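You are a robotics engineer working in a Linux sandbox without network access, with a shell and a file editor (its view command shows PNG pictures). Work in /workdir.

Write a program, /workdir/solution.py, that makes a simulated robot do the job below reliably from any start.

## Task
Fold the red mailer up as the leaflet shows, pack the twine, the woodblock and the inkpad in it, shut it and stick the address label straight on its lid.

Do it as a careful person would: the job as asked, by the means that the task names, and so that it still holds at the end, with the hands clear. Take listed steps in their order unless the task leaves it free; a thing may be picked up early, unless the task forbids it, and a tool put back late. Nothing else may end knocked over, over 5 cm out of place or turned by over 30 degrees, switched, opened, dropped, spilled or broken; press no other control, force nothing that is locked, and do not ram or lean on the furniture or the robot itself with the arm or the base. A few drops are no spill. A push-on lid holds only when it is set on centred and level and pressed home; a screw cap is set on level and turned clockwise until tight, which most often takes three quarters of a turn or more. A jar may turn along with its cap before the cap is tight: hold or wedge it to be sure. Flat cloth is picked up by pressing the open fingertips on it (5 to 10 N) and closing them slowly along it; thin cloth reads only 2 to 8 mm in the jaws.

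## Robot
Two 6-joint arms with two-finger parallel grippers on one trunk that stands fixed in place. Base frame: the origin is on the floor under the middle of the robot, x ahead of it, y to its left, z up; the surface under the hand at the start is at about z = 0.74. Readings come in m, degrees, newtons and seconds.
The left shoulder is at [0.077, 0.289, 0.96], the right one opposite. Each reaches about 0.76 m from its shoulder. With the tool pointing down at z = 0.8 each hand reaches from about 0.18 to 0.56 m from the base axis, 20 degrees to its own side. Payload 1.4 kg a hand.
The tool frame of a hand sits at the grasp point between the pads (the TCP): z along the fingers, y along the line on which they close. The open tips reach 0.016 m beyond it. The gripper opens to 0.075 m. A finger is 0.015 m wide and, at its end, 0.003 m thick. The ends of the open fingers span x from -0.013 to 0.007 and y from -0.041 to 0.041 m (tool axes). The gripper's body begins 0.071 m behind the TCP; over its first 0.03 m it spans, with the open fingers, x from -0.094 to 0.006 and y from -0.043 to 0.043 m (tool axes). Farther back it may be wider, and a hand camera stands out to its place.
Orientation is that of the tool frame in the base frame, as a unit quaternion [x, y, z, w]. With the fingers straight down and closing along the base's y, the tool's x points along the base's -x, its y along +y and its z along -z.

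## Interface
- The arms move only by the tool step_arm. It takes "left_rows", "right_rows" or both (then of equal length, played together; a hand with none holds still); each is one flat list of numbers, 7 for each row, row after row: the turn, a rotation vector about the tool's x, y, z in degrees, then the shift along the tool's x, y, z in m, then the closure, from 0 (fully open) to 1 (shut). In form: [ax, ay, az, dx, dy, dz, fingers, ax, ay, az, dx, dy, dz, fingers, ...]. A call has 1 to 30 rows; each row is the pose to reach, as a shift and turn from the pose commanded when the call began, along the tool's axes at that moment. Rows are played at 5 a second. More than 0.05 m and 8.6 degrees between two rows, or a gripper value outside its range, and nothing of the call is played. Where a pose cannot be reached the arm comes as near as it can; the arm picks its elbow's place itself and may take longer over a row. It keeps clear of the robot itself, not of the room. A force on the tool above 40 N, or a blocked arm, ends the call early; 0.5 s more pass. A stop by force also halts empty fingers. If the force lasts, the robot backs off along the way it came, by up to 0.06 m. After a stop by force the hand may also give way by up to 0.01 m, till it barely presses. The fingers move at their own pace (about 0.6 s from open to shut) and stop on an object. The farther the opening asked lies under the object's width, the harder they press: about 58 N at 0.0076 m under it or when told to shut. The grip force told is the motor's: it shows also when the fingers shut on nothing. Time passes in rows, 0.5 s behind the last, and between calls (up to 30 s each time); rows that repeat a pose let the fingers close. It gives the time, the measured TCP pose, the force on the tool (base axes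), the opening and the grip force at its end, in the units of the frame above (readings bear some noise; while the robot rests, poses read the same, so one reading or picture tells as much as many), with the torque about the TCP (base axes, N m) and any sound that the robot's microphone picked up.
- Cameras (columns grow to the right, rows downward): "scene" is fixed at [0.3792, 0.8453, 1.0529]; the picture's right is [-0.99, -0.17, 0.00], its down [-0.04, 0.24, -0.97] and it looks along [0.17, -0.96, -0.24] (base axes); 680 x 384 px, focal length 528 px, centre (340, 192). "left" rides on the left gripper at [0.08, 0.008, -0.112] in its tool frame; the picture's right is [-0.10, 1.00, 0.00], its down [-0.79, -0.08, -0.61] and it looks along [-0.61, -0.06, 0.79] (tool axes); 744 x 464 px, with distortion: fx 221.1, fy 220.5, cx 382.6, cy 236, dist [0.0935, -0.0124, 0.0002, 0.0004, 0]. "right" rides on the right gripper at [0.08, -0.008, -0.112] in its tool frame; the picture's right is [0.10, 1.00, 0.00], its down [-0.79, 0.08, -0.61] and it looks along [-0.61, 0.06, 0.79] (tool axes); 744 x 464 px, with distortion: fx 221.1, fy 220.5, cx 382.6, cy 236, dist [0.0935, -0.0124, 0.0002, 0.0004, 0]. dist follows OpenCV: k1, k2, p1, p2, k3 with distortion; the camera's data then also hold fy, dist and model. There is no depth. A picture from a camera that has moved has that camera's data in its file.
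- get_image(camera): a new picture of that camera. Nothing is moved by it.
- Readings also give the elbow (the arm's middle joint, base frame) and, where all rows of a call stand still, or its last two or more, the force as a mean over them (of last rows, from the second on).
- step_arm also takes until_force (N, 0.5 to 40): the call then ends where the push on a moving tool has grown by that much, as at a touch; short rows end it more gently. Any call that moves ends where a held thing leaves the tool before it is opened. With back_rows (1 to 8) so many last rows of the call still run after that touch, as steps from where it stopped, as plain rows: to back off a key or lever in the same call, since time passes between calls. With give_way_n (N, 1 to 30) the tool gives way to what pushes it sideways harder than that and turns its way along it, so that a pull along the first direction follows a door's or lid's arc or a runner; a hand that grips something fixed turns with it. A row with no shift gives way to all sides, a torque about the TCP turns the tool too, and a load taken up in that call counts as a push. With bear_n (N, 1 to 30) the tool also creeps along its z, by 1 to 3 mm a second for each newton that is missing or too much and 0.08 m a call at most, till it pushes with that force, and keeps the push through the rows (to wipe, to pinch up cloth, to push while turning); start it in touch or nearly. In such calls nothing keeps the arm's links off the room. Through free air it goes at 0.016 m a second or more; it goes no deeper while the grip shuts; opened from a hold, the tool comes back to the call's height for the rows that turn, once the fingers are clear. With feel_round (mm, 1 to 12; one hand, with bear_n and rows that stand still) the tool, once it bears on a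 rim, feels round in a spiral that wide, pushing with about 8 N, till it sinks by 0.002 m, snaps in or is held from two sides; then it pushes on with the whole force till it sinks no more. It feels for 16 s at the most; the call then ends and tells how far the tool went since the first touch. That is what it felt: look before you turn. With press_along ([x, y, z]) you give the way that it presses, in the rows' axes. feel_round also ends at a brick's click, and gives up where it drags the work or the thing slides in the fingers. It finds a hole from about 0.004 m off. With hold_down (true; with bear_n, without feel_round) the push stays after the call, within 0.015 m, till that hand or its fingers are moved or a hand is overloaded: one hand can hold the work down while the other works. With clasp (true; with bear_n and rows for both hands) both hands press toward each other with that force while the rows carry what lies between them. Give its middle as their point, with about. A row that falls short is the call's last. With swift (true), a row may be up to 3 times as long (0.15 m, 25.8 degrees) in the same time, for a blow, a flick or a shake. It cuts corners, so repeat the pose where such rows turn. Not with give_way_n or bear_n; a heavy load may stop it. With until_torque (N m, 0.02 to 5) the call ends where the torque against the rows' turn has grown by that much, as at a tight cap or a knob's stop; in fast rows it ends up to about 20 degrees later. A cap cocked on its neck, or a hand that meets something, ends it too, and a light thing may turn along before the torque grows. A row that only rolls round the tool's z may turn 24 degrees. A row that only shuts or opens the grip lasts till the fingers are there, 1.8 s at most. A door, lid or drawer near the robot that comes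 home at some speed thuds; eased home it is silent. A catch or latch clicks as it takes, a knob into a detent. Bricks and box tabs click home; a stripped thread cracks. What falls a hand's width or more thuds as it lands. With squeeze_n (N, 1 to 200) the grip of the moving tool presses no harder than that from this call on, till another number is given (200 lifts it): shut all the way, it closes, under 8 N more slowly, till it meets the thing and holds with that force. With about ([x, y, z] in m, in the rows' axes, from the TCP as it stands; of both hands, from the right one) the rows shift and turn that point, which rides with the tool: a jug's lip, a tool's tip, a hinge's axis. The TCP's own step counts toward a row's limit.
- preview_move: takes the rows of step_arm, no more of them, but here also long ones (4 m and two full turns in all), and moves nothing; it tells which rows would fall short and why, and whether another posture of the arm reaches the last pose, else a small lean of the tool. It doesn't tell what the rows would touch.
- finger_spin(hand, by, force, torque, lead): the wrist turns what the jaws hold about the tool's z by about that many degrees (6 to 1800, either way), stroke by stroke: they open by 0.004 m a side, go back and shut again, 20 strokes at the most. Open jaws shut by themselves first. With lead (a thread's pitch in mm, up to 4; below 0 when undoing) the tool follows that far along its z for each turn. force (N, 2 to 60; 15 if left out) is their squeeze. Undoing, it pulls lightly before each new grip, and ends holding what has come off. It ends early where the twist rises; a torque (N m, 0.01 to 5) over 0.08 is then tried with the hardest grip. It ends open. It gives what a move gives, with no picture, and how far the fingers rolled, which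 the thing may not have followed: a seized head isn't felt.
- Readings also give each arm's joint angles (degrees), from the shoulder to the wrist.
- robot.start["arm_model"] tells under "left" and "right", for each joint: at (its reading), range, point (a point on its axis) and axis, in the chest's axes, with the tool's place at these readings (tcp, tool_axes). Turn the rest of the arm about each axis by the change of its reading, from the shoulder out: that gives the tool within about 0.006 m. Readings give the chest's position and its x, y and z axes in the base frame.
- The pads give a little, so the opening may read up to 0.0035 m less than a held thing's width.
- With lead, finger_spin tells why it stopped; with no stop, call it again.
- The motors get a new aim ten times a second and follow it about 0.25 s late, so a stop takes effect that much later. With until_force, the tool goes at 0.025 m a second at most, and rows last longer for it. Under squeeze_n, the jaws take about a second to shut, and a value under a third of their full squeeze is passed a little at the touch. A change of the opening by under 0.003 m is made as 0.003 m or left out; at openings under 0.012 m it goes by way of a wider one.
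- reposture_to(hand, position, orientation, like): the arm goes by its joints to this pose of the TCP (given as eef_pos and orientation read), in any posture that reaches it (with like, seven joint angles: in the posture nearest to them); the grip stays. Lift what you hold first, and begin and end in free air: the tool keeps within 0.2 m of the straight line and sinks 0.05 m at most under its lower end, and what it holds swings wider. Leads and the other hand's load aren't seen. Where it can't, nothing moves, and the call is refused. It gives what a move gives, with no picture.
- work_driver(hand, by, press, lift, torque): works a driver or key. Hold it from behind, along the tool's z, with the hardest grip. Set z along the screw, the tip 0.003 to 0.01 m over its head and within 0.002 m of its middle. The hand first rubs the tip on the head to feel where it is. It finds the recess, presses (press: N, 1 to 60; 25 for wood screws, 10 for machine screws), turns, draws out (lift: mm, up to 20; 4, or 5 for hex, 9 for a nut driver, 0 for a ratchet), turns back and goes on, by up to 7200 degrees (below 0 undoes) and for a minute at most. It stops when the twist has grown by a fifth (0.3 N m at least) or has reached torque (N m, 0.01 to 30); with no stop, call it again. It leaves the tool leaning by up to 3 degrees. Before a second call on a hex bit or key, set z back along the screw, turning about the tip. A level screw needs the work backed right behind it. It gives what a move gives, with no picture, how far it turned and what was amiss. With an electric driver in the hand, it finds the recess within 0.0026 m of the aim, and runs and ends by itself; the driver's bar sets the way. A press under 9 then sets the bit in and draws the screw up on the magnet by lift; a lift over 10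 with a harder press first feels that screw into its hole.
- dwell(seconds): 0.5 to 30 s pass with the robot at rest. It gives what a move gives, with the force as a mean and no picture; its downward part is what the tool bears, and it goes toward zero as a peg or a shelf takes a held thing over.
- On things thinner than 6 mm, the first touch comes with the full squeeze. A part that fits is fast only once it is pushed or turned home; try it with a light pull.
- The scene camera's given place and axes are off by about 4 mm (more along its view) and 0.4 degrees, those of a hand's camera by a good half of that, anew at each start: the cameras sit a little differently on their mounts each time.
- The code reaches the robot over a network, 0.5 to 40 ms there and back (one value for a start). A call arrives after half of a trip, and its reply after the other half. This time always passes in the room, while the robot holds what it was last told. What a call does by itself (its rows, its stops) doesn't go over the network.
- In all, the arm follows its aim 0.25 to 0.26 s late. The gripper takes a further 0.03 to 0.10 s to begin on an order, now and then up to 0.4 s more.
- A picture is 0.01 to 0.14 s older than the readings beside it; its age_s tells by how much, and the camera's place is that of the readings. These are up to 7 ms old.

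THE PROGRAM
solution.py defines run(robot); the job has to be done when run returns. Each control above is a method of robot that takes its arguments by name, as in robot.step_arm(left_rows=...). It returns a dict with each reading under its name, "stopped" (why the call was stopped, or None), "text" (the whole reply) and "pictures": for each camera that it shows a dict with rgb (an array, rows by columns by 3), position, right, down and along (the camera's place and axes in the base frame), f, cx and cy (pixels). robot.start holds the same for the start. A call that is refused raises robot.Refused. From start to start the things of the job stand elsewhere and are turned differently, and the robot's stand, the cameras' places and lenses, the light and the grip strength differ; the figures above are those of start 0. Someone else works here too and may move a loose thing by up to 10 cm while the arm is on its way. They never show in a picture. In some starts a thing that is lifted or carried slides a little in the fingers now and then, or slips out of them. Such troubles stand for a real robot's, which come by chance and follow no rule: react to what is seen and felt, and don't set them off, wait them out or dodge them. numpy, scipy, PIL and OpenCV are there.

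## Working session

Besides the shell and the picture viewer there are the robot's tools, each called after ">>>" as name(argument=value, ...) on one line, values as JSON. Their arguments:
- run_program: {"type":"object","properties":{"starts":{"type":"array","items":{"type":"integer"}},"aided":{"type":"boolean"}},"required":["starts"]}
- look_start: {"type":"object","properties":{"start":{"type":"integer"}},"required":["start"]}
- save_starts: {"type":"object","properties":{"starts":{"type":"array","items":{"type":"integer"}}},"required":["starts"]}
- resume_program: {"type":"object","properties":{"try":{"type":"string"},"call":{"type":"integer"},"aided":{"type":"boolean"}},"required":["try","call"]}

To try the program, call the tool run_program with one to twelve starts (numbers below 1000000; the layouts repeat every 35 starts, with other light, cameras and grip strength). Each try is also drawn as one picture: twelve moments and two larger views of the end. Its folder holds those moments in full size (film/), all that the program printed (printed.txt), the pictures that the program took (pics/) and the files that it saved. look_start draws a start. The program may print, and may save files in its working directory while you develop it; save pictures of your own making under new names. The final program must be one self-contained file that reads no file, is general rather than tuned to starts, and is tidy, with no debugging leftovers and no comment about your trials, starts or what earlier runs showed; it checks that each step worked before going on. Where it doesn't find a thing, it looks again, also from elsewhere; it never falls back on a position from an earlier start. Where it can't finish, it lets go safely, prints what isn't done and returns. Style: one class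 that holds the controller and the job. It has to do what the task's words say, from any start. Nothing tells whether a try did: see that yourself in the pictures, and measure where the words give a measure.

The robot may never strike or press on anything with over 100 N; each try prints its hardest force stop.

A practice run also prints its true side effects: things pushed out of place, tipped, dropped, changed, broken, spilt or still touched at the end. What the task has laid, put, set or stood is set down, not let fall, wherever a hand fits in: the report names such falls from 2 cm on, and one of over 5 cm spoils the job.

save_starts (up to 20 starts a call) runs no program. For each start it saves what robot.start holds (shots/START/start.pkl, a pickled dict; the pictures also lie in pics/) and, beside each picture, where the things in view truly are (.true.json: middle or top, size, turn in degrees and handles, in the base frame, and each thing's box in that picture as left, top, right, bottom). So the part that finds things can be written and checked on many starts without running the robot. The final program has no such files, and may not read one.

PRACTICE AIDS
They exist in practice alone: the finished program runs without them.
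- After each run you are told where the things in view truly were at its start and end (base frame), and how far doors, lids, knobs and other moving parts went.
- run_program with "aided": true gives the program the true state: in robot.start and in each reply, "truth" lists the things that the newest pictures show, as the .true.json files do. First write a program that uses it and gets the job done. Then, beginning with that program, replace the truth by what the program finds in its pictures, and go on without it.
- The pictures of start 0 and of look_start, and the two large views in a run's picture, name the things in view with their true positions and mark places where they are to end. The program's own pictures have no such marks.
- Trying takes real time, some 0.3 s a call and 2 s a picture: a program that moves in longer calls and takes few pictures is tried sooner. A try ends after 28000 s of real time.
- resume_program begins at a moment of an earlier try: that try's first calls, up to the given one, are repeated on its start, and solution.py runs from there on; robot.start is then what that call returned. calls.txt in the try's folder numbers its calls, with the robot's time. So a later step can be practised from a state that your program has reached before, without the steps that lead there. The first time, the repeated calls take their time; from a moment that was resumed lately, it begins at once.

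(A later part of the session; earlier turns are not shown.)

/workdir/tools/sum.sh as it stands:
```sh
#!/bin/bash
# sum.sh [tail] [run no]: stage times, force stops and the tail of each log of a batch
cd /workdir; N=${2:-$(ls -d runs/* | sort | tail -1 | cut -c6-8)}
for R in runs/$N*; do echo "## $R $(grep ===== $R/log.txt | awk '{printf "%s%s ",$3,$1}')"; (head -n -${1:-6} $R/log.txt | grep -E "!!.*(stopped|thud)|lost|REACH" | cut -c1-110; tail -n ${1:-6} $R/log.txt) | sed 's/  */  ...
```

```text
truly, at the start (base frame, m): red mailer middle [0.47, -0.074, 0.741], turned -114.0 degrees; twine middle [0.405, 0.149, 0.749], turned -34.0 degrees; red mailer inside top [0.474, -0.075, 0.743], turned -114.0 degrees; woodblock middle [0.574, 0.284, 0.749], turned -128.0 degrees; inkpad middle [0.771, 0.209, 0.749], turned 106.0 degrees; address label middle [0.645, -0.359, 0.815], turned -66.0 degrees; red mailer right front ear middle [0.349, -0.14, 0.741], turned to -0.0 degrees (shut 90.0, open 0.0); red mailer right outer wall middle [0.422, -0.181, 0.741], turned to -0.0 degrees (shut 90.0, open 0.0); red mailer right wall top middle [0.409, -0.211, 0.741], turned to 0.0 degrees (shut 90.0, open 0.0); red mailer front wall middle [0.392, -0.039, 0.741], turned to 0.0 degrees (shut 90.0, open 0.0); red mailer right inner wall middle [0.396, -0.24, 0.741], turned to 0.0 degrees (shut 90.0, open 0.0); red mailer left front ear middle [0.438, 0.061, 0.741], turned to -0.0 degrees (shut 90.0, open 0.0); red mailer right back ear middle [0.503, -0.208, 0.741], turned to 0.0 degrees (shut 90.0, open 0.0); red mailer left outer wall middle [0.518, 0.034, 0.741], turned to -0.0 degrees (shut 90.0, open 0.0); red mailer left wall top middle [0.531, 0.063, 0.741], turned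 to 0.0 degrees (shut 90.0, open 0.0); red mailer back wall middle [0.548, -0.108, 0.741], turned to -0.0 degrees (shut 90.0, open 0.0)
truly, at the end (base frame, m): red mailer middle [0.414, 0.055, 0.741], turned -110.0 degrees; twine middle [0.379, 0.295, 0.749], turned 86.0 degrees; red mailer inside top [0.418, 0.054, 0.743], turned -110.0 degrees; woodblock middle [0.574, 0.284, 0.749], turned -128.0 degrees; inkpad middle [0.771, 0.209, 0.749], turned 106.0 degrees; address label middle [0.645, -0.359, 0.815], turned -66.0 degrees; red mailer right lid wing middle [0.542, -0.094, 0.742], turned to 0.3 degrees (shut 90.0, open 0.0); red mailer left outer wall middle [0.453, 0.166, 0.742], turned to 0.1 degrees (shut 90.0, open 0.0); red mailer lid middle [0.574, -0.001, 0.742], turned to -0.0 degrees (shut 90.0, open 0.0); red mailer right back ear middle [0.457, -0.077, 0.742], turned to 0.3 degrees (shut 90.0, open 0.0); red mailer front wall middle [0.334, 0.084, 0.742], turned to 0.1 degrees (shut 90.0, open 0.0); red mailer back wall middle [0.495, 0.026, 0.742], turned to 0.0 degrees (shut 90.0, open 0.0); red mailer left front ear middle [0.372, 0.187, 0.742], turned to 0.1 degrees (shut 90.0, open 0.0); red mailer left wall top middle [0.464, 0.196, 0.742], turned to -0.1 degrees (shut 90.0, open 0.0); red mailer left back ear middle [0.53, 0.131, 0.742], turned to 0.1 degrees (shut 90.0, open 0.0); red mailer tuck flap middle [0.649, -0.028, 0.742], turned to 0.1 degrees (shut 90.0, open 0.0)
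truly, parts that move: red mailer right front ear turns from 90 (shut) to 0 (open) degrees: -0 at the start, -0 to -0 on the way, 0 at the end; red mailer right outer wall turns from 90 (shut) to 0 (open) degrees: -0 at the start, -0.1 to 0.1 on the way, 0 at the end; red mailer right wall top turns from 90 (shut) to 0 (open) degrees: 0 at the start, -0.4 to 0.5 on the way, -0.1 at the end; red mailer front wall turns from 90 (shut) to 0 (open) degrees: 0 at the start, 0 to 0.1 on the way, 0.1 at the end; red mailer right inner wall turns from 90 (shut) to 0 (open) degrees: 0 at the start, 0 to 0.5 on the way, 0.4 at the end; red mailer left front ear turns from 90 (shut) to 0 (open) degrees: -0 at the start, -0 to 0.1 on the way, 0.1 at the end; red mailer right back ear turns from 90 (shut) to 0 (open) degrees: 0 at the start, 0 to 0.3 on the way, 0.3 at the end; red mailer left outer wall turns from 90 (shut) to 0 (open) degrees: -0 at the start, -0 to 0.1 on the way, 0.1 at the end

start 9: the program ran to its end; ended at 542 s after 342 calls; force stops 0; side effects: none; picture: runs/066_start9/film.png
truly, at the start (base frame, m): red mailer middle [0.548, -0.07, 0.741], turned 115.0 degrees; twine middle [0.733, 0.188, 0.749], turned -88.0 degrees; red mailer inside top [0.544, -0.072, 0.743], turned 115.0 degrees; woodblock middle [0.604, 0.172, 0.749], turned 47.0 degrees; inkpad middle [0.401, 0.165, 0.749], turned -62.0 degrees; address label middle [0.442, -0.442, 0.815], turned -129.0 degrees; red mailer tuck flap middle [0.321, -0.174, 0.741], turned to -0.0 degrees (shut 90.0, open 0.0); red mailer lid middle [0.394, -0.141, 0.741], turned to -0.0 degrees (shut 90.0, open 0.0); red mailer right lid wing middle [0.352, -0.052, 0.741],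 turned to 0.0 degrees (shut 90.0, open 0.0); red mailer left lid wing middle [0.434, -0.23, 0.741], turned to 0.0 degrees (shut 90.0, open 0.0); red mailer back wall middle [0.47, -0.106, 0.741], turned to -0.0 degrees (shut 90.0, open 0.0); red mailer right back ear middle [0.425, -0.005, 0.741], turned to 0.0 degrees (shut 90.0, open 0.0); red mailer left back ear middle [0.517, -0.205, 0.741], turned to 0.0 degrees (shut 90.0, open 0.0); red mailer right outer wall middle [0.499, 0.037, 0.741], turned to -0.0 degrees (shut 90.0, open 0.0); red mailer right wall top middle [0.485, 0.066, 0.741], turned to 0.0 degrees (shut 90.0, open 0.0); red mailer right inner wall middle [0.472, 0.095, 0.741], turned to 0.0 degrees (shut 90.0, open 0.0)
truly, at the end (base frame, m): red mailer middle [0.441, 0.011, 0.741], turned -101.0 degrees; twine middle [0.868, 0.192, 0.749], turned 153.0 degrees; woodblock middle [0.604, 0.172, 0.749], turned 47.0 degrees; inkpad middle [0.546, 0.262, 0.749], turned -60.0 degrees; address label middle [0.442, -0.442, 0.815], turned -129.0 degrees; red mailer left lid wing middle [0.531, 0.094, 0.853], turned to 0.1 degrees (shut 90.0, open 0.0); red mailer left wall top middle [0.457, 0.095, 0.8], turned to 81.5 degrees (shut 90.0, open 0.0); red mailer lid middle [0.513, -0.002, 0.852], turned to -15.0 degrees (shut 90.0, open 0.0); red mailer left outer wall middle [0.457, 0.098, 0.771], turned to 89.6 degrees (shut 90.0, open 0.0); red mailer left inner wall middle [0.456, 0.091, 0.772], turned to 97.7 degrees (shut 90.0, open 0.0); red mailer tuck flap middle [0.534, -0.006, 0.93], turned to 0.9 degrees (shut 90.0, open 0.0); red mailer back wall middle [0.497, 0.001, 0.771], turned to 89.0 degrees (shut 90.0, open 0.0); red mailer front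 wall middle [0.385, 0.021, 0.77], turned to 89.4 degrees (shut 90.0, open 0.0); red mailer right lid wing middle [0.495, -0.099, 0.853], turned to -0.1 degrees (shut 90.0, open 0.0); red mailer right wall top middle [0.426, -0.073, 0.8], turned to 82.3 degrees (shut 90.0, open 0.0); red mailer right back ear middle [0.457, -0.078, 0.77], turned to 89.5 degrees (shut 90.0, open 0.0)
truly, parts that move: red mailer tuck flap turns from 90 (shut) to 0 (open) degrees: -0 at the start, -18.4 to 31.6 on the way, 0.9 at the end; red mailer lid turns from 90 (shut) to 0 (open) degrees: -0 at the start, -39.4 to 10.4 on the way, -15 at the end; red mailer right lid wing turns from 90 (shut) to 0 (open) degrees: 0 at the start, -1.1 to 0.1 on the way, -0.1 at the end; red mailer left lid wing turns from 90 (shut) to 0 (open) degrees: 0 at the start, 0 to 0.1 on the way, 0.1 at the end; red mailer back wall turns from 90 (shut) to 0 (open) degrees: -0 at the start, -0.1 to 154.7 on the way, 89 at the end; red mailer right back ear turns from 90 (shut) to 0 (open) degrees: 0 at the start, -51 to 165 on the way, 89.5 at the end; red mailer left back ear turns from 90 (shut) to 0 (open) degrees: 0 at the start, -51 to 172 on the way, 89.5 at the end; red mailer right outer wall turns from 90 (shut) to 0 (open) degrees: -0 at the start, -0 to 90.5 on the way, 89.6 at the end

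start 19: the program ran to its end; ended at 563 s after 343 calls; force stops 0; side effects: none; picture: runs/066_start19/film.png
truly, at the start (base frame, m): red mailer middle [0.275, -0.028, 0.741], turned -83.0 degrees; twine middle [0.472, 0.225, 0.749], turned 43.0 degrees; red mailer inside top [0.279, -0.027, 0.743], turned -83.0 degrees; woodblock middle [0.217, 0.26, 0.749], turned 157.0 degrees; inkpad middle [0.586, 0.168, 0.749], turned 124.0 degrees; address label middle [0.444, -0.318, 0.815], turned -82.0 degrees; red mailer right back ear middle [0.372, -0.126, 0.741], turned to 0.0 degrees (shut 90.0, open 0.0); red mailer right outer wall middle [0.29, -0.144, 0.741], turned to -0.0 degrees (shut 90.0, open 0.0); red mailer back wall middle [0.36, -0.017, 0.741], turned to -0.0 degrees (shut 90.0, open 0.0); red mailer right wall top middle [0.294, -0.177, 0.741], turned to 0.0 degrees (shut 90.0, open 0.0); red mailer left inner wall middle [0.252, 0.152, 0.741], turned to 0.0 degrees (shut 90.0, open 0.0); red mailer left back ear middle [0.345, 0.092, 0.741], turned to 0.0 degrees (shut 90.0, open 0.0); red mailer left wall top middle [0.256, 0.121, 0.741], turned to 0.0 degrees (shut 90.0, open 0.0); red mailer right inner wall middle [0.298, -0.208, 0.741], turned to 0.0 degrees (shut 90.0, open 0.0); red mailer right lid wing middle [0.456, -0.104, 0.741], turned to 0.0 degrees (shut 90.0, open 0.0); red mailer right front ear middle [0.205, -0.147, 0.741], turned to -0.0 degrees (shut 90.0, open 0.0)
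truly, at the end (base frame, m): red mailer middle [0.427, -0.017, 0.741], turned -105.0 degrees; twine middle [0.445, -0.042, 0.752], turned 97.0 degrees; woodblock middle [0.21, 0.247, 0.749], turned 144.0 degrees; inkpad middle [0.586, 0.168, 0.749], turned 124.0 degrees; address label middle [0.444, -0.318, 0.815], turned -82.0 degrees; red mailer left lid wing middle [0.522, 0.06, 0.853], turned to 0.1 degrees (shut 90.0, open 0.0); red mailer tuck flap middle [0.518, -0.04, 0.93], turned to 0.9 degrees (shut 90.0, open 0.0); red mailer left wall top middle [0.449, 0.066, 0.8], turned to 79.4 degrees (shut 90.0, open 0.0); red mailer lid middle [0.497, -0.035, 0.852], turned to -14.7 degrees (shut 90.0, open 0.0); red mailer left outer wall middle [0.45, 0.069, 0.771], turned to 89.6 degrees (shut 90.0, open 0.0); red mailer left inner wall middle [0.448, 0.062, 0.772], turned to 99.8 degrees (shut 90.0, open 0.0); label feeder middle [0.486, -0.312, 0.777], turned -82.0 degrees; red mailer back wall middle [0.482, -0.031, 0.771], turned to 89.1 degrees (shut 90.0, open 0.0); leaflet middle [0.759, -0.119, 0.873], turned -108.0 degrees; red mailer right lid wing middle [0.472, -0.13, 0.853], turned to -0.4 degrees (shut 90.0, open 0.0); red mailer right wall top middle [0.405, -0.099, 0.8], turned to 78.8 degrees (shut 90.0, open 0.0)
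truly, parts that move: red mailer right back ear turns from 90 (shut) to 0 (open) degrees: 0 at the start, -34.5 to 156.5 on the way, 89.5 at the end; red mailer right outer wall turns from 90 (shut) to 0 (open) degrees: -0 at the start, -0 to 90.5 on the way, 89.6 at the end; red mailer back wall turns from 90 (shut) to 0 (open) degrees: -0 at the start, -0.1 to 150.3 on the way, 89.1 at the end; red mailer right wall top turns from 90 (shut) to 0 (open) degrees: 0 at the start, 0 to 89.8 on the way, 78.8 at the end; red mailer left inner wall turns from 90 (shut) to 0 (open) degrees: 0 at the start, 0 to 112.1 on the way, 99.8 at the end; red mailer left back ear turns from 90 (shut) to 0 (open) degrees: 0 at the start, -34.5 to 169.2 on the way, 89.6 at the end; red mailer left wall top turns from 90 (shut) to 0 (open) degrees: 0 at the start, 0 to 90.1 on the way, 79.4 at the end; red mailer right inner wall turns from 90 (shut) to 0 (open) degrees: 0 at the start, 0 to 111.4 on the way, 100.3 at the end

start 20: the program ran to its end; ended at 739 s after 449 calls; force stops 0; side effects: none; picture: runs/066_start20/film.png
truly, at the start (base frame, m): red mailer middle [0.342, -0.207, 0.741], turned -93.0 degrees; twine middle [0.48, 0.134, 0.749], turned -164.0 degrees; red mailer inside top [0.346, -0.207, 0.743], turned -93.0 degrees; woodblock middle [0.263, 0.134, 0.749], turned -42.0 degrees; inkpad middle [0.42, 0.067, 0.749], turned 165.0 degrees; address label middle [0.237, -0.465, 0.815], turned -110.0 degrees; red mailer front wall middle [0.257, -0.203, 0.741], turned to 0.0 degrees (shut 90.0, open 0.0); red mailer right outer wall middle [0.337, -0.324, 0.741], turned to -0.0 degrees (shut 90.0, open 0.0); red mailer right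 front ear middle [0.253, -0.313, 0.741], turned to -0.0 degrees (shut 90.0, open 0.0); red mailer back wall middle [0.428, -0.211, 0.741], turned to -0.0 degrees (shut 90.0, open 0.0); red mailer right wall top middle [0.335, -0.356, 0.741], turned to 0.0 degrees (shut 90.0, open 0.0); red mailer right back ear middle [0.421, -0.32, 0.741], turned to 0.0 degrees (shut 90.0, open 0.0); red mailer left outer wall middle [0.347, -0.089, 0.741], turned to -0.0 degrees (shut 90.0, open 0.0); red mailer left front ear middle [0.263, -0.093, 0.741], turned to -0.0 degrees (shut 90.0, open 0.0); red mailer right inner wall middle [0.334, -0.388, 0.741], turned to 0.0 degrees (shut 90.0, open 0.0); red mailer left back ear middle [0.431, -0.101, 0.741], turned to 0.0 degrees (shut 90.0, open 0.0)
truly, at the end (base frame, m): address label middle [0.237, -0.465, 0.815], turned -110.0 degrees; label feeder middle [0.277, -0.479, 0.777], turned -110.0 degrees; red mailer left wall top middle [0.44, 0.047, 0.8], turned to 82.9 degrees (shut 90.0, open 0.0); red mailer left outer wall middle [0.441, 0.05, 0.771], turned to 89.6 degrees (shut 90.0, open 0.0); red mailer right wall top middle [0.429, -0.123, 0.8], turned to 79.2 degrees (shut 90.0, open 0.0); red mailer left inner wall middle [0.44, 0.043, 0.772], turned to 96.4 degrees (shut 90.0, open 0.0); red mailer right outer wall middle [0.428, -0.126, 0.771], turned to 89.6 degrees (shut 90.0, open 0.0); folded red t-shirt middle [0.345, -0.745, 0.771], turned -89.0 degrees; red mailer front wall middle [0.378, -0.034, 0.77], turned to 89.4 degrees (shut 90.0, open 0.0); red mailer lid middle [0.435, -0.038, 0.797], turned to 91.4 degrees (shut 90.0, open 0.0)
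truly, parts that move: red mailer front wall turns from 90 (shut) to 0 (open) degrees: 0 at the start, 0 to 151.9 on the way, 89.4 at the end; red mailer right outer wall turns from 90 (shut) to 0 (open) degrees: -0 at the start, -0 to 90.5 on the way, 89.6 at the end; red mailer right front ear turns from 90 (shut) to 0 (open) degrees: -0 at the start, -39.2 to 164 on the way, 89.5 at the end; red mailer back wall turns from 90 (shut) to 0 (open) degrees: -0 at the start, -0.1 to 150.2 on the way, 91 at the end; red mailer right wall top turns from 90 (shut) to 0 (open) degrees: 0 at the start, 0 to 84.5 on the way, 79.2 at the end; red mailer right back ear turns from 90 (shut) to 0 (open) degrees: 0 at the start, -34 to 154.6 on the way, 89.5 at the end; red mailer left outer wall turns from 90 (shut) to 0 (open) degrees: -0 at the start, -0 to 90.5 on the way, 89.6 at the end; red mailer left front ear turns from 90 (shut) to 0 (open) degrees: -0 at the start, -39.2 to 164 on the way, 89.5 at the end

start 24: the program ran to its end; ended at 379 s after 258 calls; force stops 0; side effects: none; picture: runs/066_start24/film.png
truly, at the start (base frame, m): red mailer middle [0.405, 0.137, 0.741], turned -126.0 degrees; twine middle [0.354, 0.357, 0.749], turned -175.0 degrees; red mailer inside top [0.409, 0.135, 0.743], turned -126.0 degrees; woodblock middle [0.438, 0.339, 0.749], turned 27.0 degrees; inkpad middle [0.654, 0.29, 0.749], turned 146.0 degrees; address label middle [0.334, -0.224, 0.815], turned -119.0 degrees; red mailer right inner wall middle [0.298, -0.009, 0.741], turned to 0.0 degrees (shut 90.0, open 0.0); red mailer right wall top middle [0.317, 0.016, 0.741], turned to 0.0 degrees (shut 90.0, open 0.0); red mailer right outer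 wall middle [0.336, 0.042, 0.741], turned to -0.0 degrees (shut 90.0, open 0.0); red mailer right front ear middle [0.273, 0.098, 0.741], turned to -0.0 degrees (shut 90.0, open 0.0); red mailer right back ear middle [0.408, -0.001, 0.741], turned to 0.0 degrees (shut 90.0, open 0.0); red mailer left front ear middle [0.402, 0.275, 0.741], turned to -0.0 degrees (shut 90.0, open 0.0); label feeder middle [0.372, -0.245, 0.777], turned -119.0 degrees; red mailer front wall middle [0.337, 0.187, 0.741], turned to 0.0 degrees (shut 90.0, open 0.0); red mailer right lid wing middle [0.485, -0.043, 0.741], turned to 0.0 degrees (shut 90.0, open 0.0); red mailer back wall middle [0.475, 0.086, 0.741], turned to -0.0 degrees (shut 90.0, open 0.0)
truly, at the end (base frame, m): red mailer middle [0.394, 0.049, 0.741], turned -105.0 degrees; twine middle [0.318, 0.366, 0.749], turned -26.0 degrees; red mailer inside top [0.398, 0.048, 0.743], turned -105.0 degrees; woodblock middle [0.585, 0.351, 0.749], turned -31.0 degrees; inkpad middle [0.654, 0.29, 0.749], turned 146.0 degrees; address label middle [0.28, -0.282, 0.815], turned -103.0 degrees; red mailer right lid wing middle [0.532, -0.09, 0.742], turned to 0.1 degrees (shut 90.0, open 0.0); red mailer back wall middle [0.476, 0.027, 0.742], turned to 0.0 degrees (shut 90.0, open 0.0); red mailer right back ear middle [0.446, -0.079, 0.742], turned to 0.0 degrees (shut 90.0, open 0.0); red mailer left back ear middle [0.504, 0.133, 0.742], turned to 0.2 degrees (shut 90.0, open 0.0); red mailer lid middle [0.557, 0.005, 0.742], turned to 0.0 degrees (shut 90.0, open 0.0); red mailer left outer wall middle [0.425, 0.163, 0.742], turned to 0.0 degrees (shut 90.0, open 0.0); red mailer right outer wall middle [0.363, -0.064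, 0.742], turned to 0.0 degrees (shut 90.0, open 0.0); red mailer front wall middle [0.312, 0.072, 0.742], turned to 0.1 degrees (shut 90.0, open 0.0); red mailer right wall top middle [0.354, -0.095, 0.742], turned to 0.7 degrees (shut 90.0, open 0.0); red mailer left lid wing middle [0.584, 0.1, 0.742], turned to 0.1 degrees (shut 90.0, open 0.0)
truly, parts that move: red mailer right inner wall turns from 90 (shut) to 0 (open) degrees: 0 at the start, -0.2 to 0.3 on the way, -0.2 at the end; red mailer right wall top turns from 90 (shut) to 0 (open) degrees: 0 at the start, -0.2 to 0.8 on the way, 0.7 at the end; red mailer right outer wall turns from 90 (shut) to 0 (open) degrees: -0 at the start, -0.1 to 0.1 on the way, 0 at the end; red mailer right front ear turns from 90 (shut) to 0 (open) degrees: -0 at the start, -0 to 0.1 on the way, 0.1 at the end; red mailer right back ear turns from 90 (shut) to 0 (open) degrees: 0 at the start, -0.1 to 0.3 on the way, 0 at the end; red mailer left front ear turns from 90 (shut) to 0 (open) degrees: -0 at the start, -0 to 0.1 on the way, 0 at the end; red mailer front wall turns from 90 (shut) to 0 (open) degrees: 0 at the start, 0 to 0.1 on the way, 0.1 at the end; red mailer right lid wing turns from 90 (shut) to 0 (open) degrees: 0 at the start, 0 to 0.1 on the way, 0.1 at the end

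start 26: the program ran to its end; ended at 571 s after 345 calls; force stops 0; side effects: none; picture: runs/066_start26/film.png
truly, at the start (base frame, m): red mailer middle [0.421, 0.083, 0.741], turned -61.0 degrees; twine middle [0.221, 0.311, 0.749], turned 142.0 degrees; red mailer inside top [0.424, 0.085, 0.743], turned -61.0 degrees; woodblock middle [0.43, 0.366, 0.749], turned 90.0 degrees; inkpad middle [0.431, 0.291, 0.749], turned -20.0 degrees; address label middle [0.505, -0.259, 0.815], turned -63.0 degrees; red mailer front wall middle [0.346, 0.041, 0.741], turned to 0.0 degrees (shut 90.0, open 0.0); red mailer left inner wall middle [0.332, 0.241, 0.741], turned to 0.0 degrees (shut 90.0, open 0.0); red mailer left wall top middle [0.347, 0.213, 0.741], turned to 0.0 degrees (shut 90.0, open 0.0); red mailer right front ear middle [0.401, -0.054, 0.741], turned to -0.0 degrees (shut 90.0, open 0.0); red mailer left back ear middle [0.44, 0.22, 0.741], turned to 0.0 degrees (shut 90.0, open 0.0); red mailer left front ear middle [0.293, 0.137, 0.741], turned to -0.0 degrees (shut 90.0, open 0.0); red mailer left outer wall middle [0.363, 0.185, 0.741], turned to -0.0 degrees (shut 90.0, open 0.0); red mailer left lid wing middle [0.521, 0.252, 0.741], turned to 0.0 degrees (shut 90.0, open 0.0); red mailer right outer wall middle [0.478, -0.02, 0.741], turned to -0.0 degrees (shut 90.0, open 0.0); red mailer right wall top middle [0.494, -0.048, 0.741], turned to 0.0 degrees (shut 90.0, open 0.0)
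truly, at the end (base frame, m): red mailer middle [0.414, -0.017, 0.741], turned -105.0 degrees; twine middle [0.219, 0.363, 0.749], turned 101.0 degrees; woodblock middle [0.528, 0.421, 0.749], turned 0.0 degrees; inkpad middle [0.436, 0.426, 0.749], turned -90.0 degrees; address label middle [0.505, -0.259, 0.815], turned -63.0 degrees; red mailer left wall top middle [0.435, 0.065, 0.8], turned to 83.0 degrees (shut 90.0, open 0.0); red mailer left inner wall middle [0.434, 0.062, 0.772], turned to 96.2 degrees (shut 90.0, open 0.0); folded red t-shirt middle [0.395, -0.545, 0.771], turned -89.0 degrees; red mailer right lid wing middle [0.463, -0.131, 0.852], turned to -0.1 degrees (shut 90.0, open 0.0); folded red t-shirt middle [0.405, -0.541, 0.75], turned -91.0 degrees; red mailer right wall top middle [0.393, -0.1, 0.8], turned to 79.5 degrees (shut 90.0, open 0.0); red mailer front wall middle [0.359, -0.003, 0.77], turned to 90.1 degrees (shut 90.0, open 0.0); red mailer right outer wall middle [0.392, -0.103, 0.771], turned to 89.6 degrees (shut 90.0, open 0.0); label feeder middle [0.544, -0.24, 0.777], turned -63.0 degrees; red mailer left lid wing middle [0.512, 0.059, 0.852], turned to 0.2 degrees (shut 90.0, open 0.0); red mailer tuck flap middle [0.512, -0.043, 0.927], turned to 1.1 degrees (shut 90.0, open 0.0)
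truly, parts that move: red mailer front wall turns from 90 (shut) to 0 (open) degrees: 0 at the start, 0 to 151.6 on the way, 90.1 at the end; red mailer left inner wall turns from 90 (shut) to 0 (open) degrees: 0 at the start, 0 to 103.4 on the way, 96.2 at the end; red mailer left wall top turns from 90 (shut) to 0 (open) degrees: 0 at the start, 0 to 99.1 on the way, 83 at the end; red mailer right front ear turns from 90 (shut) to 0 (open) degrees: -0 at the start, -37.9 to 162.6 on the way, 89.5 at the end; red mailer left back ear turns from 90 (shut) to 0 (open) degrees: 0 at the start, -16.7 to 172 on the way, 89.5 at the end; red mailer left front ear turns from 90 (shut) to 0 (open) degrees: -0 at the start, -37.9 to 165.3 on the way, 89.5 at the end; red mailer left outer wall turns from 90 (shut) to 0 (open) degrees: -0 at the start, -0 to 90.5 on the way, 89.6 at the end; red mailer left lid wing turns from 90 (shut) to 0 (open) degrees: 0 at the start, 0 to 0.2 on the way, 0.2 at the end

start 27: the program ran to its end; ended at 198 s after 138 calls; force stops 1, the hardest at 42 N; side effects: none; picture: runs/066_start27/film.png
truly, at the start (base frame, m): red mailer middle [0.377, 0.084, 0.741], turned -177.0 degrees; twine middle [0.581, 0.359, 0.749], turned -31.0 degrees; red mailer inside top [0.377, 0.08, 0.743], turned -177.0 degrees; woodblock middle [0.512, 0.267, 0.749], turned 25.0 degrees; inkpad middle [0.385, 0.373, 0.749], turned 90.0 degrees; address label middle [0.349, -0.31, 0.815], turned -83.0 degrees; red mailer right lid wing middle [0.288, -0.091, 0.741], turned to 0.0 degrees (shut 90.0, open 0.0); red mailer right back ear middle [0.272, -0.006, 0.741], turned to 0.0 degrees (shut 90.0, open 0.0); red mailer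 lid middle [0.386, -0.085, 0.741], turned to -0.0 degrees (shut 90.0, open 0.0); red mailer back wall middle [0.382, -0.001, 0.741], turned to -0.0 degrees (shut 90.0, open 0.0); red mailer right outer wall middle [0.26, 0.078, 0.741], turned to -0.0 degrees (shut 90.0, open 0.0); red mailer right wall top middle [0.227, 0.076, 0.741], turned to -0.0 degrees (shut 90.0, open 0.0); red mailer right inner wall middle [0.196, 0.075, 0.741], turned to -0.0 degrees (shut 90.0, open 0.0); red mailer tuck flap middle [0.39, -0.165, 0.741], turned to -0.0 degrees (shut 90.0, open 0.0); red mailer right front ear middle [0.263, 0.163, 0.741], turned to -0.0 degrees (shut 90.0, open 0.0); red mailer left lid wing middle [0.484, -0.081, 0.741], turned to 0.0 degrees (shut 90.0, open 0.0)
truly, at the end (base frame, m): red mailer middle [0.437, 0.031, 0.742], turned 16.0 degrees; twine middle [0.581, 0.359, 0.749], turned -31.0 degrees; red mailer inside top [0.436, 0.035, 0.743], turned 16.0 degrees; woodblock middle [0.569, 0.267, 0.749], turned -73.0 degrees; inkpad middle [0.451, 0.41, 0.749], turned -30.0 degrees; address label middle [0.349, -0.31, 0.815], turned -83.0 degrees; red mailer tuck flap middle [0.369, 0.271, 0.742], turned to 0.1 degrees (shut 90.0, open 0.0); red mailer lid middle [0.391, 0.194, 0.742], turned to -0.1 degrees (shut 90.0, open 0.0); red mailer left lid wing middle [0.296, 0.168, 0.742], turned to 0.3 degrees (shut 90.0, open 0.0); red mailer right outer wall middle [0.55, 0.063, 0.742], turned to 0.0 degrees (shut 90.0, open 0.0); red mailer front wall middle [0.46, -0.051, 0.742], turned to 0.0 degrees (shut 90.0, open 0.0); red mailer back wall middle [0.414, 0.113, 0.742], turned to 0.1 degrees (shut 90.0, open 0.0); red mailer right front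 ear middle [0.565, -0.02, 0.742], turned to 0.2 degrees (shut 90.0, open 0.0); red mailer right wall top middle [0.581, 0.072, 0.742], turned to 0.5 degrees (shut 90.0, open 0.0); red mailer right back ear middle [0.52, 0.142, 0.742], turned to 0.2 degrees (shut 90.0, open 0.0); red mailer right lid wing middle [0.485, 0.221, 0.742], turned to 0.2 degrees (shut 90.0, open 0.0)
truly, parts that move: red mailer right lid wing turns from 90 (shut) to 0 (open) degrees: 0 at the start, 0 to 0.2 on the way, 0.2 at the end; red mailer right back ear turns from 90 (shut) to 0 (open) degrees: 0 at the start, -0.1 to 0.2 on the way, 0.2 at the end; red mailer lid turns from 90 (shut) to 0 (open) degrees: -0 at the start, -0.2 to -0 on the way, -0.1 at the end; red mailer back wall turns from 90 (shut) to 0 (open) degrees: -0 at the start, -0 to 0.1 on the way, 0.1 at the end; red mailer right outer wall turns from 90 (shut) to 0 (open) degrees: -0 at the start, -0.1 to 0.1 on the way, 0 at the end; red mailer right wall top turns from 90 (shut) to 0 (open) degrees: -0 at the start, -0 to 0.5 on the way, 0.5 at the end; red mailer right inner wall turns from 90 (shut) to 0 (open) degrees: -0 at the start, -0 to 0.2 on the way, 0.2 at the end; red mailer tuck flap turns from 90 (shut) to 0 (open) degrees: -0 at the start, -0 to 0.4 on the way, 0.1 at the end

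start 33: the program ran to its end; ended at 316 s after 215 calls; force stops 0; side effects: kit stamp on the floor; kit ink on the floor; kit ink was dropped, not set down; kit twine was dropped, not set down; picture: runs/066_start33/film.png
truly, at the start (base frame, m): red mailer middle [0.284, -0.236, 0.741], turned -103.0 degrees; twine middle [0.422, 0.033, 0.749], turned 81.0 degrees; red mailer inside top [0.288, -0.237, 0.743], turned -103.0 degrees; woodblock middle [0.305, 0.047, 0.749], turned 85.0 degrees; inkpad middle [0.477, -0.094, 0.749], turned -172.0 degrees; address label middle [0.079, -0.589, 0.815], turned -140.0 degrees; red mailer right outer wall middle [0.258, -0.351, 0.741], turned to -0.0 degrees (shut 90.0, open 0.0); red mailer right wall top middle [0.251, -0.382, 0.741], turned to 0.0 degrees (shut 90.0, open 0.0); red mailer right front ear middle [0.178, -0.324, 0.741], turned to -0.0 degrees (shut 90.0, open 0.0); red mailer front wall middle [0.201, -0.217, 0.741], turned to 0.0 degrees (shut 90.0, open 0.0); red mailer right back ear middle [0.342, -0.362, 0.741], turned to 0.0 degrees (shut 90.0, open 0.0); red mailer right inner wall middle [0.243, -0.413, 0.741], turned to 0.0 degrees (shut 90.0, open 0.0); red mailer back wall middle [0.368, -0.256, 0.741], turned to -0.0 degrees (shut 90.0, open 0.0); red mailer right lid wing middle [0.428, -0.37, 0.741], turned to 0.0 degrees (shut 90.0, open 0.0); red mailer left outer wall middle [0.311, -0.122, 0.741], turned to -0.0 degrees (shut 90.0, open 0.0); red mailer left front ear middle [0.227, -0.11, 0.741], turned to -0.0 degrees (shut 90.0, open 0.0)
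truly, at the end (base frame, m): red mailer middle [0.369, -0.053, 0.742], turned -107.0 degrees; red mailer inside top [0.373, -0.054, 0.743], turned -107.0 degrees; red mailer lid middle [0.531, -0.103, 0.742], turned to -0.1 degrees (shut 90.0, open 0.0); red mailer left outer wall middle [0.404, 0.059, 0.742], turned to 0.0 degrees (shut 90.0, open 0.0); red mailer left back ear middle [0.482, 0.027, 0.742], turned to 0.1 degrees (shut 90.0, open 0.0); red mailer left wall top middle [0.413, 0.09, 0.742], turned to 0.0 degrees (shut 90.0, open 0.0); red mailer tuck flap middle [0.608, -0.127, 0.742], turned to 0.2 degrees (shut 90.0, open 0.0); red mailer right lid wing middle [0.503, -0.197, 0.742], turned to 0.1 degrees (shut 90.0, open 0.0); red mailer back wall middle [0.451, -0.078, 0.742], turned to 0.0 degrees (shut 90.0, open 0.0); red mailer left inner wall middle [0.422, 0.12, 0.742], turned to 0.0 degrees (shut 90.0, open 0.0); red mailer left lid wing middle [0.561, -0.009, 0.742], turned to 0.3 degrees (shut 90.0, open 0.0); red mailer left front ear middle [0.321, 0.076, 0.742], turned to 0.1 degrees (shut 90.0, open 0.0); red mailer right back ear middle [0.417, -0.183, 0.742], turned to 0.1 degrees (shut 90.0, open 0.0); red mailer front wall middle [0.288, -0.028, 0.742], turned to 0.1 degrees (shut 90.0, open 0.0); red mailer right outer wall middle [0.335, -0.166, 0.742], turned to 0.0 degrees (shut 90.0, open 0.0); red mailer right front ear middle [0.256, -0.134, 0.742], turned to 0.0 degrees (shut 90.0, open 0.0)
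truly, parts that move: red mailer right outer wall turns from 90 (shut) to 0 (open) degrees: -0 at the start, -0.1 to -0 on the way, 0 at the end; red mailer right wall top turns from 90 (shut) to 0 (open) degrees: 0 at the start, 0 to 0.2 on the way, 0.2 at the end; red mailer right front ear turns from 90 (shut) to 0 (open) degrees: -0 at the start, -0 to -0 on the way, 0 at the end; red mailer front wall turns from 90 (shut) to 0 (open) degrees: 0 at the start, 0 to 0.1 on the way, 0.1 at the end; red mailer right back ear turns from 90 (shut) to 0 (open) degrees: 0 at the start, 0 to 0.2 on the way, 0.1 at the end; red mailer right inner wall turns from 90 (shut) to 0 (open) degrees: 0 at the start, 0 to 0.3 on the way, 0.2 at the end; red mailer back wall turns from 90 (shut) to 0 (open) degrees: -0 at the start, -0 to 0.1 on the way, 0 at the end; red mailer right lid wing turns from 90 (shut) to 0 (open) degrees: 0 at the start, -0.2 to 0.1 on the way, 0.1 at the end

start 10: the program ran to its end; ended at 615 s after 403 calls; force stops 0; side effects: none; picture: runs/066_start10/film.png
truly, at the start (base frame, m): red mailer middle [0.481, -0.071, 0.741], turned -125.0 degrees; twine middle [0.458, 0.276, 0.749], turned -7.0 degrees; red mailer inside top [0.484, -0.073, 0.743], turned -125.0 degrees; woodblock middle [0.43, 0.137, 0.749], turned -48.0 degrees; inkpad middle [0.558, 0.201, 0.749], turned 75.0 degrees; address label middle [0.396, -0.315, 0.815], turned -127.0 degrees; red mailer right front ear middle [0.349, -0.113, 0.741], turned to -0.0 degrees (shut 90.0, open 0.0); red mailer right wall top middle [0.395, -0.194, 0.741], turned to 0.0 degrees (shut 90.0, open 0.0); red mailer right outer wall middle [0.414, -0.167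, 0.741], turned to -0.0 degrees (shut 90.0, open 0.0); red mailer right inner wall middle [0.377, -0.22, 0.741], turned to 0.0 degrees (shut 90.0, open 0.0); red mailer front wall middle [0.411, -0.022, 0.741], turned to 0.0 degrees (shut 90.0, open 0.0); red mailer right back ear middle [0.487, -0.209, 0.741], turned to 0.0 degrees (shut 90.0, open 0.0); label feeder middle [0.43, -0.341, 0.777], turned -127.0 degrees; red mailer back wall middle [0.551, -0.12, 0.741], turned to -0.0 degrees (shut 90.0, open 0.0); red mailer left front ear middle [0.475, 0.067, 0.741], turned to -0.0 degrees (shut 90.0, open 0.0); red mailer left outer wall middle [0.548, 0.025, 0.741], turned to -0.0 degrees (shut 90.0, open 0.0)
truly, at the end (base frame, m): red mailer middle [0.413, -0.016, 0.741], turned -107.0 degrees; twine middle [0.431, -0.039, 0.752], turned -44.0 degrees; woodblock middle [0.421, 0.014, 0.752], turned -16.0 degrees; inkpad middle [0.386, -0.03, 0.752], turned -17.0 degrees; address label middle [0.396, -0.315, 0.815], turned -127.0 degrees; red mailer left lid wing middle [0.514, 0.057, 0.852], turned to 0.5 degrees (shut 90.0, open 0.0); red mailer left wall top middle [0.437, 0.066, 0.8], turned to 80.1 degrees (shut 90.0, open 0.0); red mailer left outer wall middle [0.438, 0.069, 0.771], turned to 89.6 degrees (shut 90.0, open 0.0); red mailer left inner wall middle [0.436, 0.062, 0.772], turned to 99.1 degrees (shut 90.0, open 0.0); red mailer left front ear middle [0.407, 0.075, 0.77], turned to 89.5 degrees (shut 90.0, open 0.0); red mailer lid middle [0.486, -0.037, 0.851], turned to -18.7 degrees (shut 90.0, open 0.0); red mailer tuck flap middle [0.511, -0.045, 0.927], turned to 1.1 degrees (shut 90.0, open 0.0); red mailer back wall middle [0.468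, -0.032, 0.771], turned to 89.1 degrees (shut 90.0, open 0.0); red mailer front wall middle [0.358, 0.001, 0.77], turned to 89.2 degrees (shut 90.0, open 0.0); label feeder middle [0.43, -0.341, 0.777], turned -127.0 degrees; red mailer right lid wing middle [0.458, -0.131, 0.852], turned to 0.1 degrees (shut 90.0, open 0.0)
truly, parts that move: red mailer right front ear turns from 90 (shut) to 0 (open) degrees: -0 at the start, -51.7 to 164.2 on the way, 89.5 at the end; red mailer right wall top turns from 90 (shut) to 0 (open) degrees: 0 at the start, 0 to 99.5 on the way, 80 at the end; red mailer right outer wall turns from 90 (shut) to 0 (open) degrees: -0 at the start, -0.8 to 90.5 on the way, 89.6 at the end; red mailer right inner wall turns from 90 (shut) to 0 (open) degrees: 0 at the start, 0 to 110.9 on the way, 99.2 at the end; red mailer front wall turns from 90 (shut) to 0 (open) degrees: 0 at the start, 0 to 155.1 on the way, 89.2 at the end; red mailer right back ear turns from 90 (shut) to 0 (open) degrees: 0 at the start, -67.9 to 165.8 on the way, 89.5 at the end; red mailer back wall turns from 90 (shut) to 0 (open) degrees: -0 at the start, -0.1 to 159.7 on the way, 89.1 at the end; red mailer left front ear turns from 90 (shut) to 0 (open) degrees: -0 at the start, -51.7 to 158 on the way, 89.5 at the end
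```

```bash
cd /workdir; bash tools/sum.sh 5 | grep -v "END real\| rel " | cut -c1-200
```

```text
## runs/066_start10 0[0] 1[64] 2[168] 3[216] 4[269] 5[302] 6[396] 7[497] 8[534] 9[562] 
[610] seen inkpad 0.70 [388 -34] err [2 -4] 1 z752 tilt0
[615] seen inkpad 0.30 [423 99] err [37 129] -12 z752 tilt0
[615] EXC Trouble('the inkpad is not to be seen') ['>: *[(f"pack the {name}", lambda name=name: self.pack(name)) fo', 'pack: self.locate(name)', 'locate: raise Trouble(f"the {name} is not to be seen")
## runs/066_start19 0[0] 1[65] 2[120] 3[168] 4[220] 5[239] 6[344] 7[459] 8[494] 
[307] REACH right [40 76 14 77 96 29] -18.896153918519964 grip_card
[313] REACH right [39 81 14 71 96 28] -17.02824492091236 grip_card
[556] seen woodblock 0.66 [718 95] err [508 -152] 22 z749 tilt0
[562] seen woodblock 0.63 [719 82] err [509 -164] -70 z749 tilt0
[562] EXC Trouble('the woodblock is not to be seen') ['pack: self.set_aside(name, np.maximum(np.abs(beside[..., 0]) - 0.1', 'set_aside: self.locate(name)', 'locate: raise Trouble(f"the {name} is not t
## runs/066_start2 0[0] 1[66] 2[128] 3[179] 4[232] 5[251] 6[361] 7[460] 8[497] 9[567] 10[603] 11[656] 12[689] 
[320] REACH right [41 76 14 76 96 24] -22.254968401492004 grip_card
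[325] REACH right [41 81 14 70 97 23] -22.176925356240996 grip_card
[724] seen label 0.56 [726 -229] err [241 61] 105 z815 tilt0
[730] seen label 0.53 [240 -702] err [-245 -413] -165 z815 tilt0
[730] EXC Trouble('the label is not to be seen') ['experiment: def experiment(j): j.chain()', 'stick_label: self.locate("label")', 'locate: raise Trouble(f"the {name} is not to be seen")']
## runs/066_start20 0[0] 1[63] 2[178] 3[225] 4[278] 5[296] 6[396] 7[475] 8[510] 9[542] 10[573] 11[625] 12[659] 
[732] seen label 0.57 [209 -422] err [-28 43] 176 z815 tilt0
[738] seen label 0.76 [236 -464] err [-1 1] 0 z815 tilt0
[738] EXC Trouble('the label would not come off its feeder') ['experiment: def experiment(j): j.chain()', 'stick_label: self.lay_label(grip, self.take_label(grip))', 'take_label: raise Trouble("the la
## runs/066_start24 0[0] 1[66] 2[168] 
[368] REACH right [10 90 14 86 46 -17] -17.952677823832087 slip_under
[371] REACH right [12 90 14 85 46 -15] -15.730198689813967 slip_under
[372] REACH right [14 83 26 78 44 -11] -0.08232044339768052 raise_front
[374] REACH right [10 90 14 86 47 -17] -18.491608685732132 raise_front
[377] look#88 raise_front err [35 -44 127] front 12/0
[378] EXC Trouble('the front wall would not come up') ['experiment: def experiment(j): j.chain()', 'raise_front: raise Trouble("the front wall would not come up")']
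## runs/066_start26 0[0] 1[68] 2[147] 3[194] 4[249] 5[267] 6[374] 7[455] 
[334] REACH right [45 76 14 78 102 49] -16.045740062922086 grip_card
[340] REACH right [44 81 14 72 103 48] -15.935578993352973 grip_card
[560] aside twine [325 390] room 0.081 ease -0.011 80 6 60
[560] drag twine 0.022
[571] EXC Trouble('the twine could not be moved') ['>: *[(f"pack the {name}", lambda name=name: self.pack(name)) fo', 'pack: self.set_aside(name, np.maximum(np.abs(beside[..., 0]) - 0.1', 'set_aside: 
## runs/066_start27 0[0] 1[65] 
 !![145] stopped in row 29 (left hand): the force on the tool passed its limit at 42 N ; slide
[196] slid: |l [-35 233 -1] F[-0 0 30] g0.0/0 |r [45 -1 0] F[6 2 7] g0.0/38
[197] look#54 slide err [-9 1 -0] 
[197] EXC Trouble('the blank would not slide into place') ['experiment: def experiment(j): j.chain()', 'lay_ready: raise Trouble("the blank would not slide into place")']
## runs/066_start3 0[0] 1[63] 2[157] 3[206] 4[259] 5[292] 6[386] 7[488] 8[523] 9[552] 10[586] 11[645] 12[677] 
[753] dabbed: 
[757] seen label 0.96 [440 -50] err [-2 -7] -180 z799 tilt2
[769] DONE
## runs/066_start33 0[0] 1[84] 2[233] 
 !![105] heard: thud, thud put_down
 !![126] heard: thud put_down
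 !![146] heard: thud, thud, thud put_down
[300] roll: |r [23 -59 8] F[-0 -9 15] g42.5/0
[305] pried: |r [21 -74 29] F[-4 0 -1] g74.9/0
[306] EXC Trouble('there is no free way for the right hand') ['raise_front: self.go(RIGHT, self.at([22, -132, 30], 0, 0, 45), 0.028)', 'go: if self.move(hand, *[(tip, gap) for tip in self.route(hand, 
## runs/066_start4 0[0] 1[65] 2[132] 3[180] 4[232] 5[265] 6[360] 7[447] 8[483] 9[516] 10[550] 11[605] 
[634] pressed: lid 80 tuck 97 Ltop 83 Linner 96 Lwing 172 |box [431 48 -92 2] |r [18 -35 69] F[5 -2 25] g0.0/41
[636] look#128 tuck_in err [-0 -3 -0] lid 71/72 tuck 90/102 Lwing 98/149
[636] EXC Trouble('the lid would not stay shut') ['experiment: def experiment(j): j.chain()', 'tuck_in: raise Trouble("the lid would not stay shut")']
## runs/066_start8 0[0] 1[65] 2[152] 
 !![110] stopped in row 28 (right hand): the force on the tool passed its limit at 40 N ; slide
[171] REACH right [39 81 26 81 108 64] 0.6040937883360726 pry
[200] REACH right [42 86 14 86 104 74] -11.372834861755594 pry
[202] REACH right [44 88 14 93 106 75] -11.312799552128716 pry
[206] REACH right [43 86 14 101 108 74] -13.203299259945965 pry
[247] REACH right [20 84 14 73 76 -19] -12.000189839504605 pry
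[250] REACH right [20 86 14 72 76 -19] -11.584603974515217 pry
[257] roll: |r [3 -9 9] F[6 -6 9] g48.9/0
[261] pried: |r [-7 -34 36] F[-7 2 -0] g75.0/0
[262] EXC Trouble('there is no free way for the right hand') ['raise_front: self.go(RIGHT, self.at([22, -132, 30], 0, 0, 45), 0.028)', 'go: if self.move(hand, *[(tip, gap) for tip in self.route(hand, 
## runs/066_start9 0[0] 1[63] 2[151] 3[199] 4[251] 5[283] 6[379] 7[468] 
[541] seen twine 0.20 [584 120] err [-284 -72] 0 z749 tilt0
[541] seen twine 0.21 [541 104] err [-327 -88] 0 z749 tilt0
[541] EXC Trouble('the twine is not to be seen') ['pack: self.set_aside(name, np.maximum(np.abs(beside[..., 0]) - 0.1', 'set_aside: self.locate(name)', 'locate: raise Trouble(f"the {name} is not to be
```

```bash
cd /workdir; for n in 8 24 27; do echo "## $n"; sed -n '/===== 1 /,/===== 2 /p' runs/066_start$n/log.txt | grep -v "seen\|gripped\|lifted\|down" | sed 's/  */ /g; s/\[ /[/g; s/<[a-z_<]*//' | cut -c1-170; done
```

```text
## 8
[65] ===== 1 lay the blank ready real 105
[65] site [440 -30 1] 0.021
[65] site [440 0 -80] 0.025
[65] site [440 -40 -100] 0.025
[65] site [440 30 -100] 0.017
[72] aside twine [375 295] room 0.051 ease 0.072 300 20 60
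 !![110] stopped in row 28 (right hand): the force on the tool passed its limit at 40 N ; slide
[110] slid: |box [380 -39 -75 0] |l [-85 -104 2] F[-1 -3 2] g0.0/40 |r [57 121 -1] F[-2 4 6] g0.0/0
[112] look#28 slide err [11 -24 91] 
[119] slid: |box [398 -38 -66 0] |l [172 180 -2] F[-9 -1 8] g0.0/40 |r [90 -67 1] F[5 -3 8] g0.0/0
[120] look#31 slide err [71 -55 105] 
[128] slid: |box [401 46 -96 0] |l [153 184 -0] F[-5 4 6] g0.0/39 |r [-66 37 1] F[2 -3 4] g0.0/0
[129] look#34 slide err [39 -76 109] 
[135] slid: |box [416 48 -102 0] |l [97 236 0] F[2 -1 4] g0.0/39 |r [-43 28 5] F[4 1 -1] g0.0/0
[136] look#37 slide err [34 -74 115] 
[142] slid: |box [427 47 -106 0] |l [81 235 0] F[-2 2 5] g0.0/40 |r [-66 20 2] F[3 1 -0] g0.0/0
[143] look#40 slide err [24 -78 113] 
[148] slid: |box [418 52 -109 0] |l [-21 257 -2] F[-4 1 2] g0.0/39 |r [-67 -66 1] F[3 -0 5] g0.0/0
[149] look#43 slide err [19 -81 110] 
[152] ===== 2 raise the front wall real 240
## 24
[66] ===== 1 lay the blank ready real 103
[66] site [430 -15 6] 0.010
[66] site [450 165 -95] -0.001
[66] site [440 -25 -100] 0.024
[66] site [420 -15 -105] 0.023
[73] aside woodblock [580 355] room 0.053 ease 0.029 0 20 -30
[94] aside twine [310 370] room 0.053 ease 0.082 300 20 90
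[138] slid: |box [311 37 -81 0] |l [25 -39 2] F[-6 1 6] g0.0/44 |r [153 220 -3] F[18 -7 24] g0.0/40
[139] look#30 slide err [-19 -60 87] 
[148] slid: |box [428 45 -79 0] |l [190 240 -0] F[4 3 4] g0.0/43 |r [326 -6 2] F[-5 1 8] g0.0/40
[149] look#33 slide err [37 -12 121] 
[158] slid: |box [410 34 -104 0] |l [127 92 2] F[-1 11 10] g0.0/44 |r [-150 54 0] F[5 2 7] g0.0/40
[159] look#36 slide err [36 -61 108] 
[164] slid: |box [395 40 -103 0] |l [25 259 1] F[6 -1 9] g0.0/43 |r [-136 8 1] F[-1 -4 7] g0.0/40
[165] look#39 slide err [34 -62 107] 
[168] ===== 2 raise the front wall real 262
## 27
[65] ===== 1 lay the blank ready real 101
[65] site [420 30 11] 0.019
[65] site [440 135 -80] 0.014
[65] site [440 -40 -100] 0.025
[65] site [410 -15 -105] 0.023
[70] aside inkpad [445 410] room 0.052 ease 0.078 90 20 -30
[95] aside woodblock [555 270] room 0.052 ease 0.057 0 20 -90
[116] look#27 lay_ready err [-8 2 -0] 
[131] slid: |box [428 84 123 0] |l [-150 -34 2] F[3 -4 11] g0.0/39 |r [100 134 0] F[-2 -1 2] g0.0/38
[132] look#30 slide err [-8 2 -1] 
 !![145] stopped in row 29 (left hand): the force on the tool passed its limit at 42 N ; slide
[145] slid: |box [384 63 84 0] |l [41 -133 -1] F[1 -2 7] g0.0/0 |r [-69 143 1] F[-1 4 1] g0.0/38
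[146] look#33 slide err [33 -32 -20] 
[157] slid: |box [435 66 51 0] |l [187 33 -0] F[0 1 14] g0.0/0 |r [-34 -98 -2] F[6 -4 4] g0.0/38
[158] look#36 slide err [-10 1 -1] 
[165] slid: |box [443 37 21 0] |l [147 56 0] F[-5 7 11] g0.0/0 |r [-121 -51 -0] F[5 -4 4] g0.0/38
[166] look#39 slide err [-10 1 -0] 
[172] slid: |box [438 34 18 0] |l [53 226 1] F[-4 3 16] g0.0/0 |r [-74 -77 -1] F[7 -2 8] g0.0/38
[173] look#42 slide err [-9 1 -0] 
[177] slid: |l [53 229 0] F[-7 3 20] g0.0/0 |r [-64 -79 -1] F[7 -1 6] g0.0/38
[178] look#45 slide err [-9 1 -1] 
[183] slid: |box [437 31 16 0] |l [54 231 1] F[-1 3 17] g0.0/0 |r [-63 -78 -1] F[5 -2 7] g0.0/38
[184] look#48 slide err [-8 2 -0] 
[191] slid: |l [-32 234 -1] F[2 0 32] g0.0/0 |r [44 -4 0] F[5 3 4] g0.0/38
[192] look#51 slide err [-9 1 -0] 
[196] slid: |l [-35 233 -1] F[-0 0 30] g0.0/0 |r [45 -1 0] F[6 2 7] g0.0/38
[197] look#54 slide err [-9 1 -0] 
[197] EXC Trouble('the blank would not slide into place') ['experiment: def experiment(j): j.chain()', 'lay_ready: raise Trouble("the blank would not slide into place")']
[197] END real 299: 
 rel twi [229 276 9] -47 t0 woo [192 190 9] -89 t0 ink [118 360 9] -46 t0 add [-179 -304 75] -99 t0
```

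```bash
cd /workdir; python3 - <<'E'
import cv2,numpy as np
ims=[]
for n in (8,24,27):
    a=cv2.imread(f'runs/066_start{n}/end_scene.jpg'); m=cv2.imread(f'runs/066_start{n}/map.jpg'); b=cv2.imread(f'runs/066_start{n}/end_left.jpg')
    ims.append(np.hstack([cv2.resize(a,(530,300)),cv2.resize(b,(480,300)),cv2.resize(m,(int(300*m.shape[1]/m.shape[0]),300))]))
cv2.imwrite('/tmp/o.jpg',np.vstack(ims))
E
```

```text
(no output)
```

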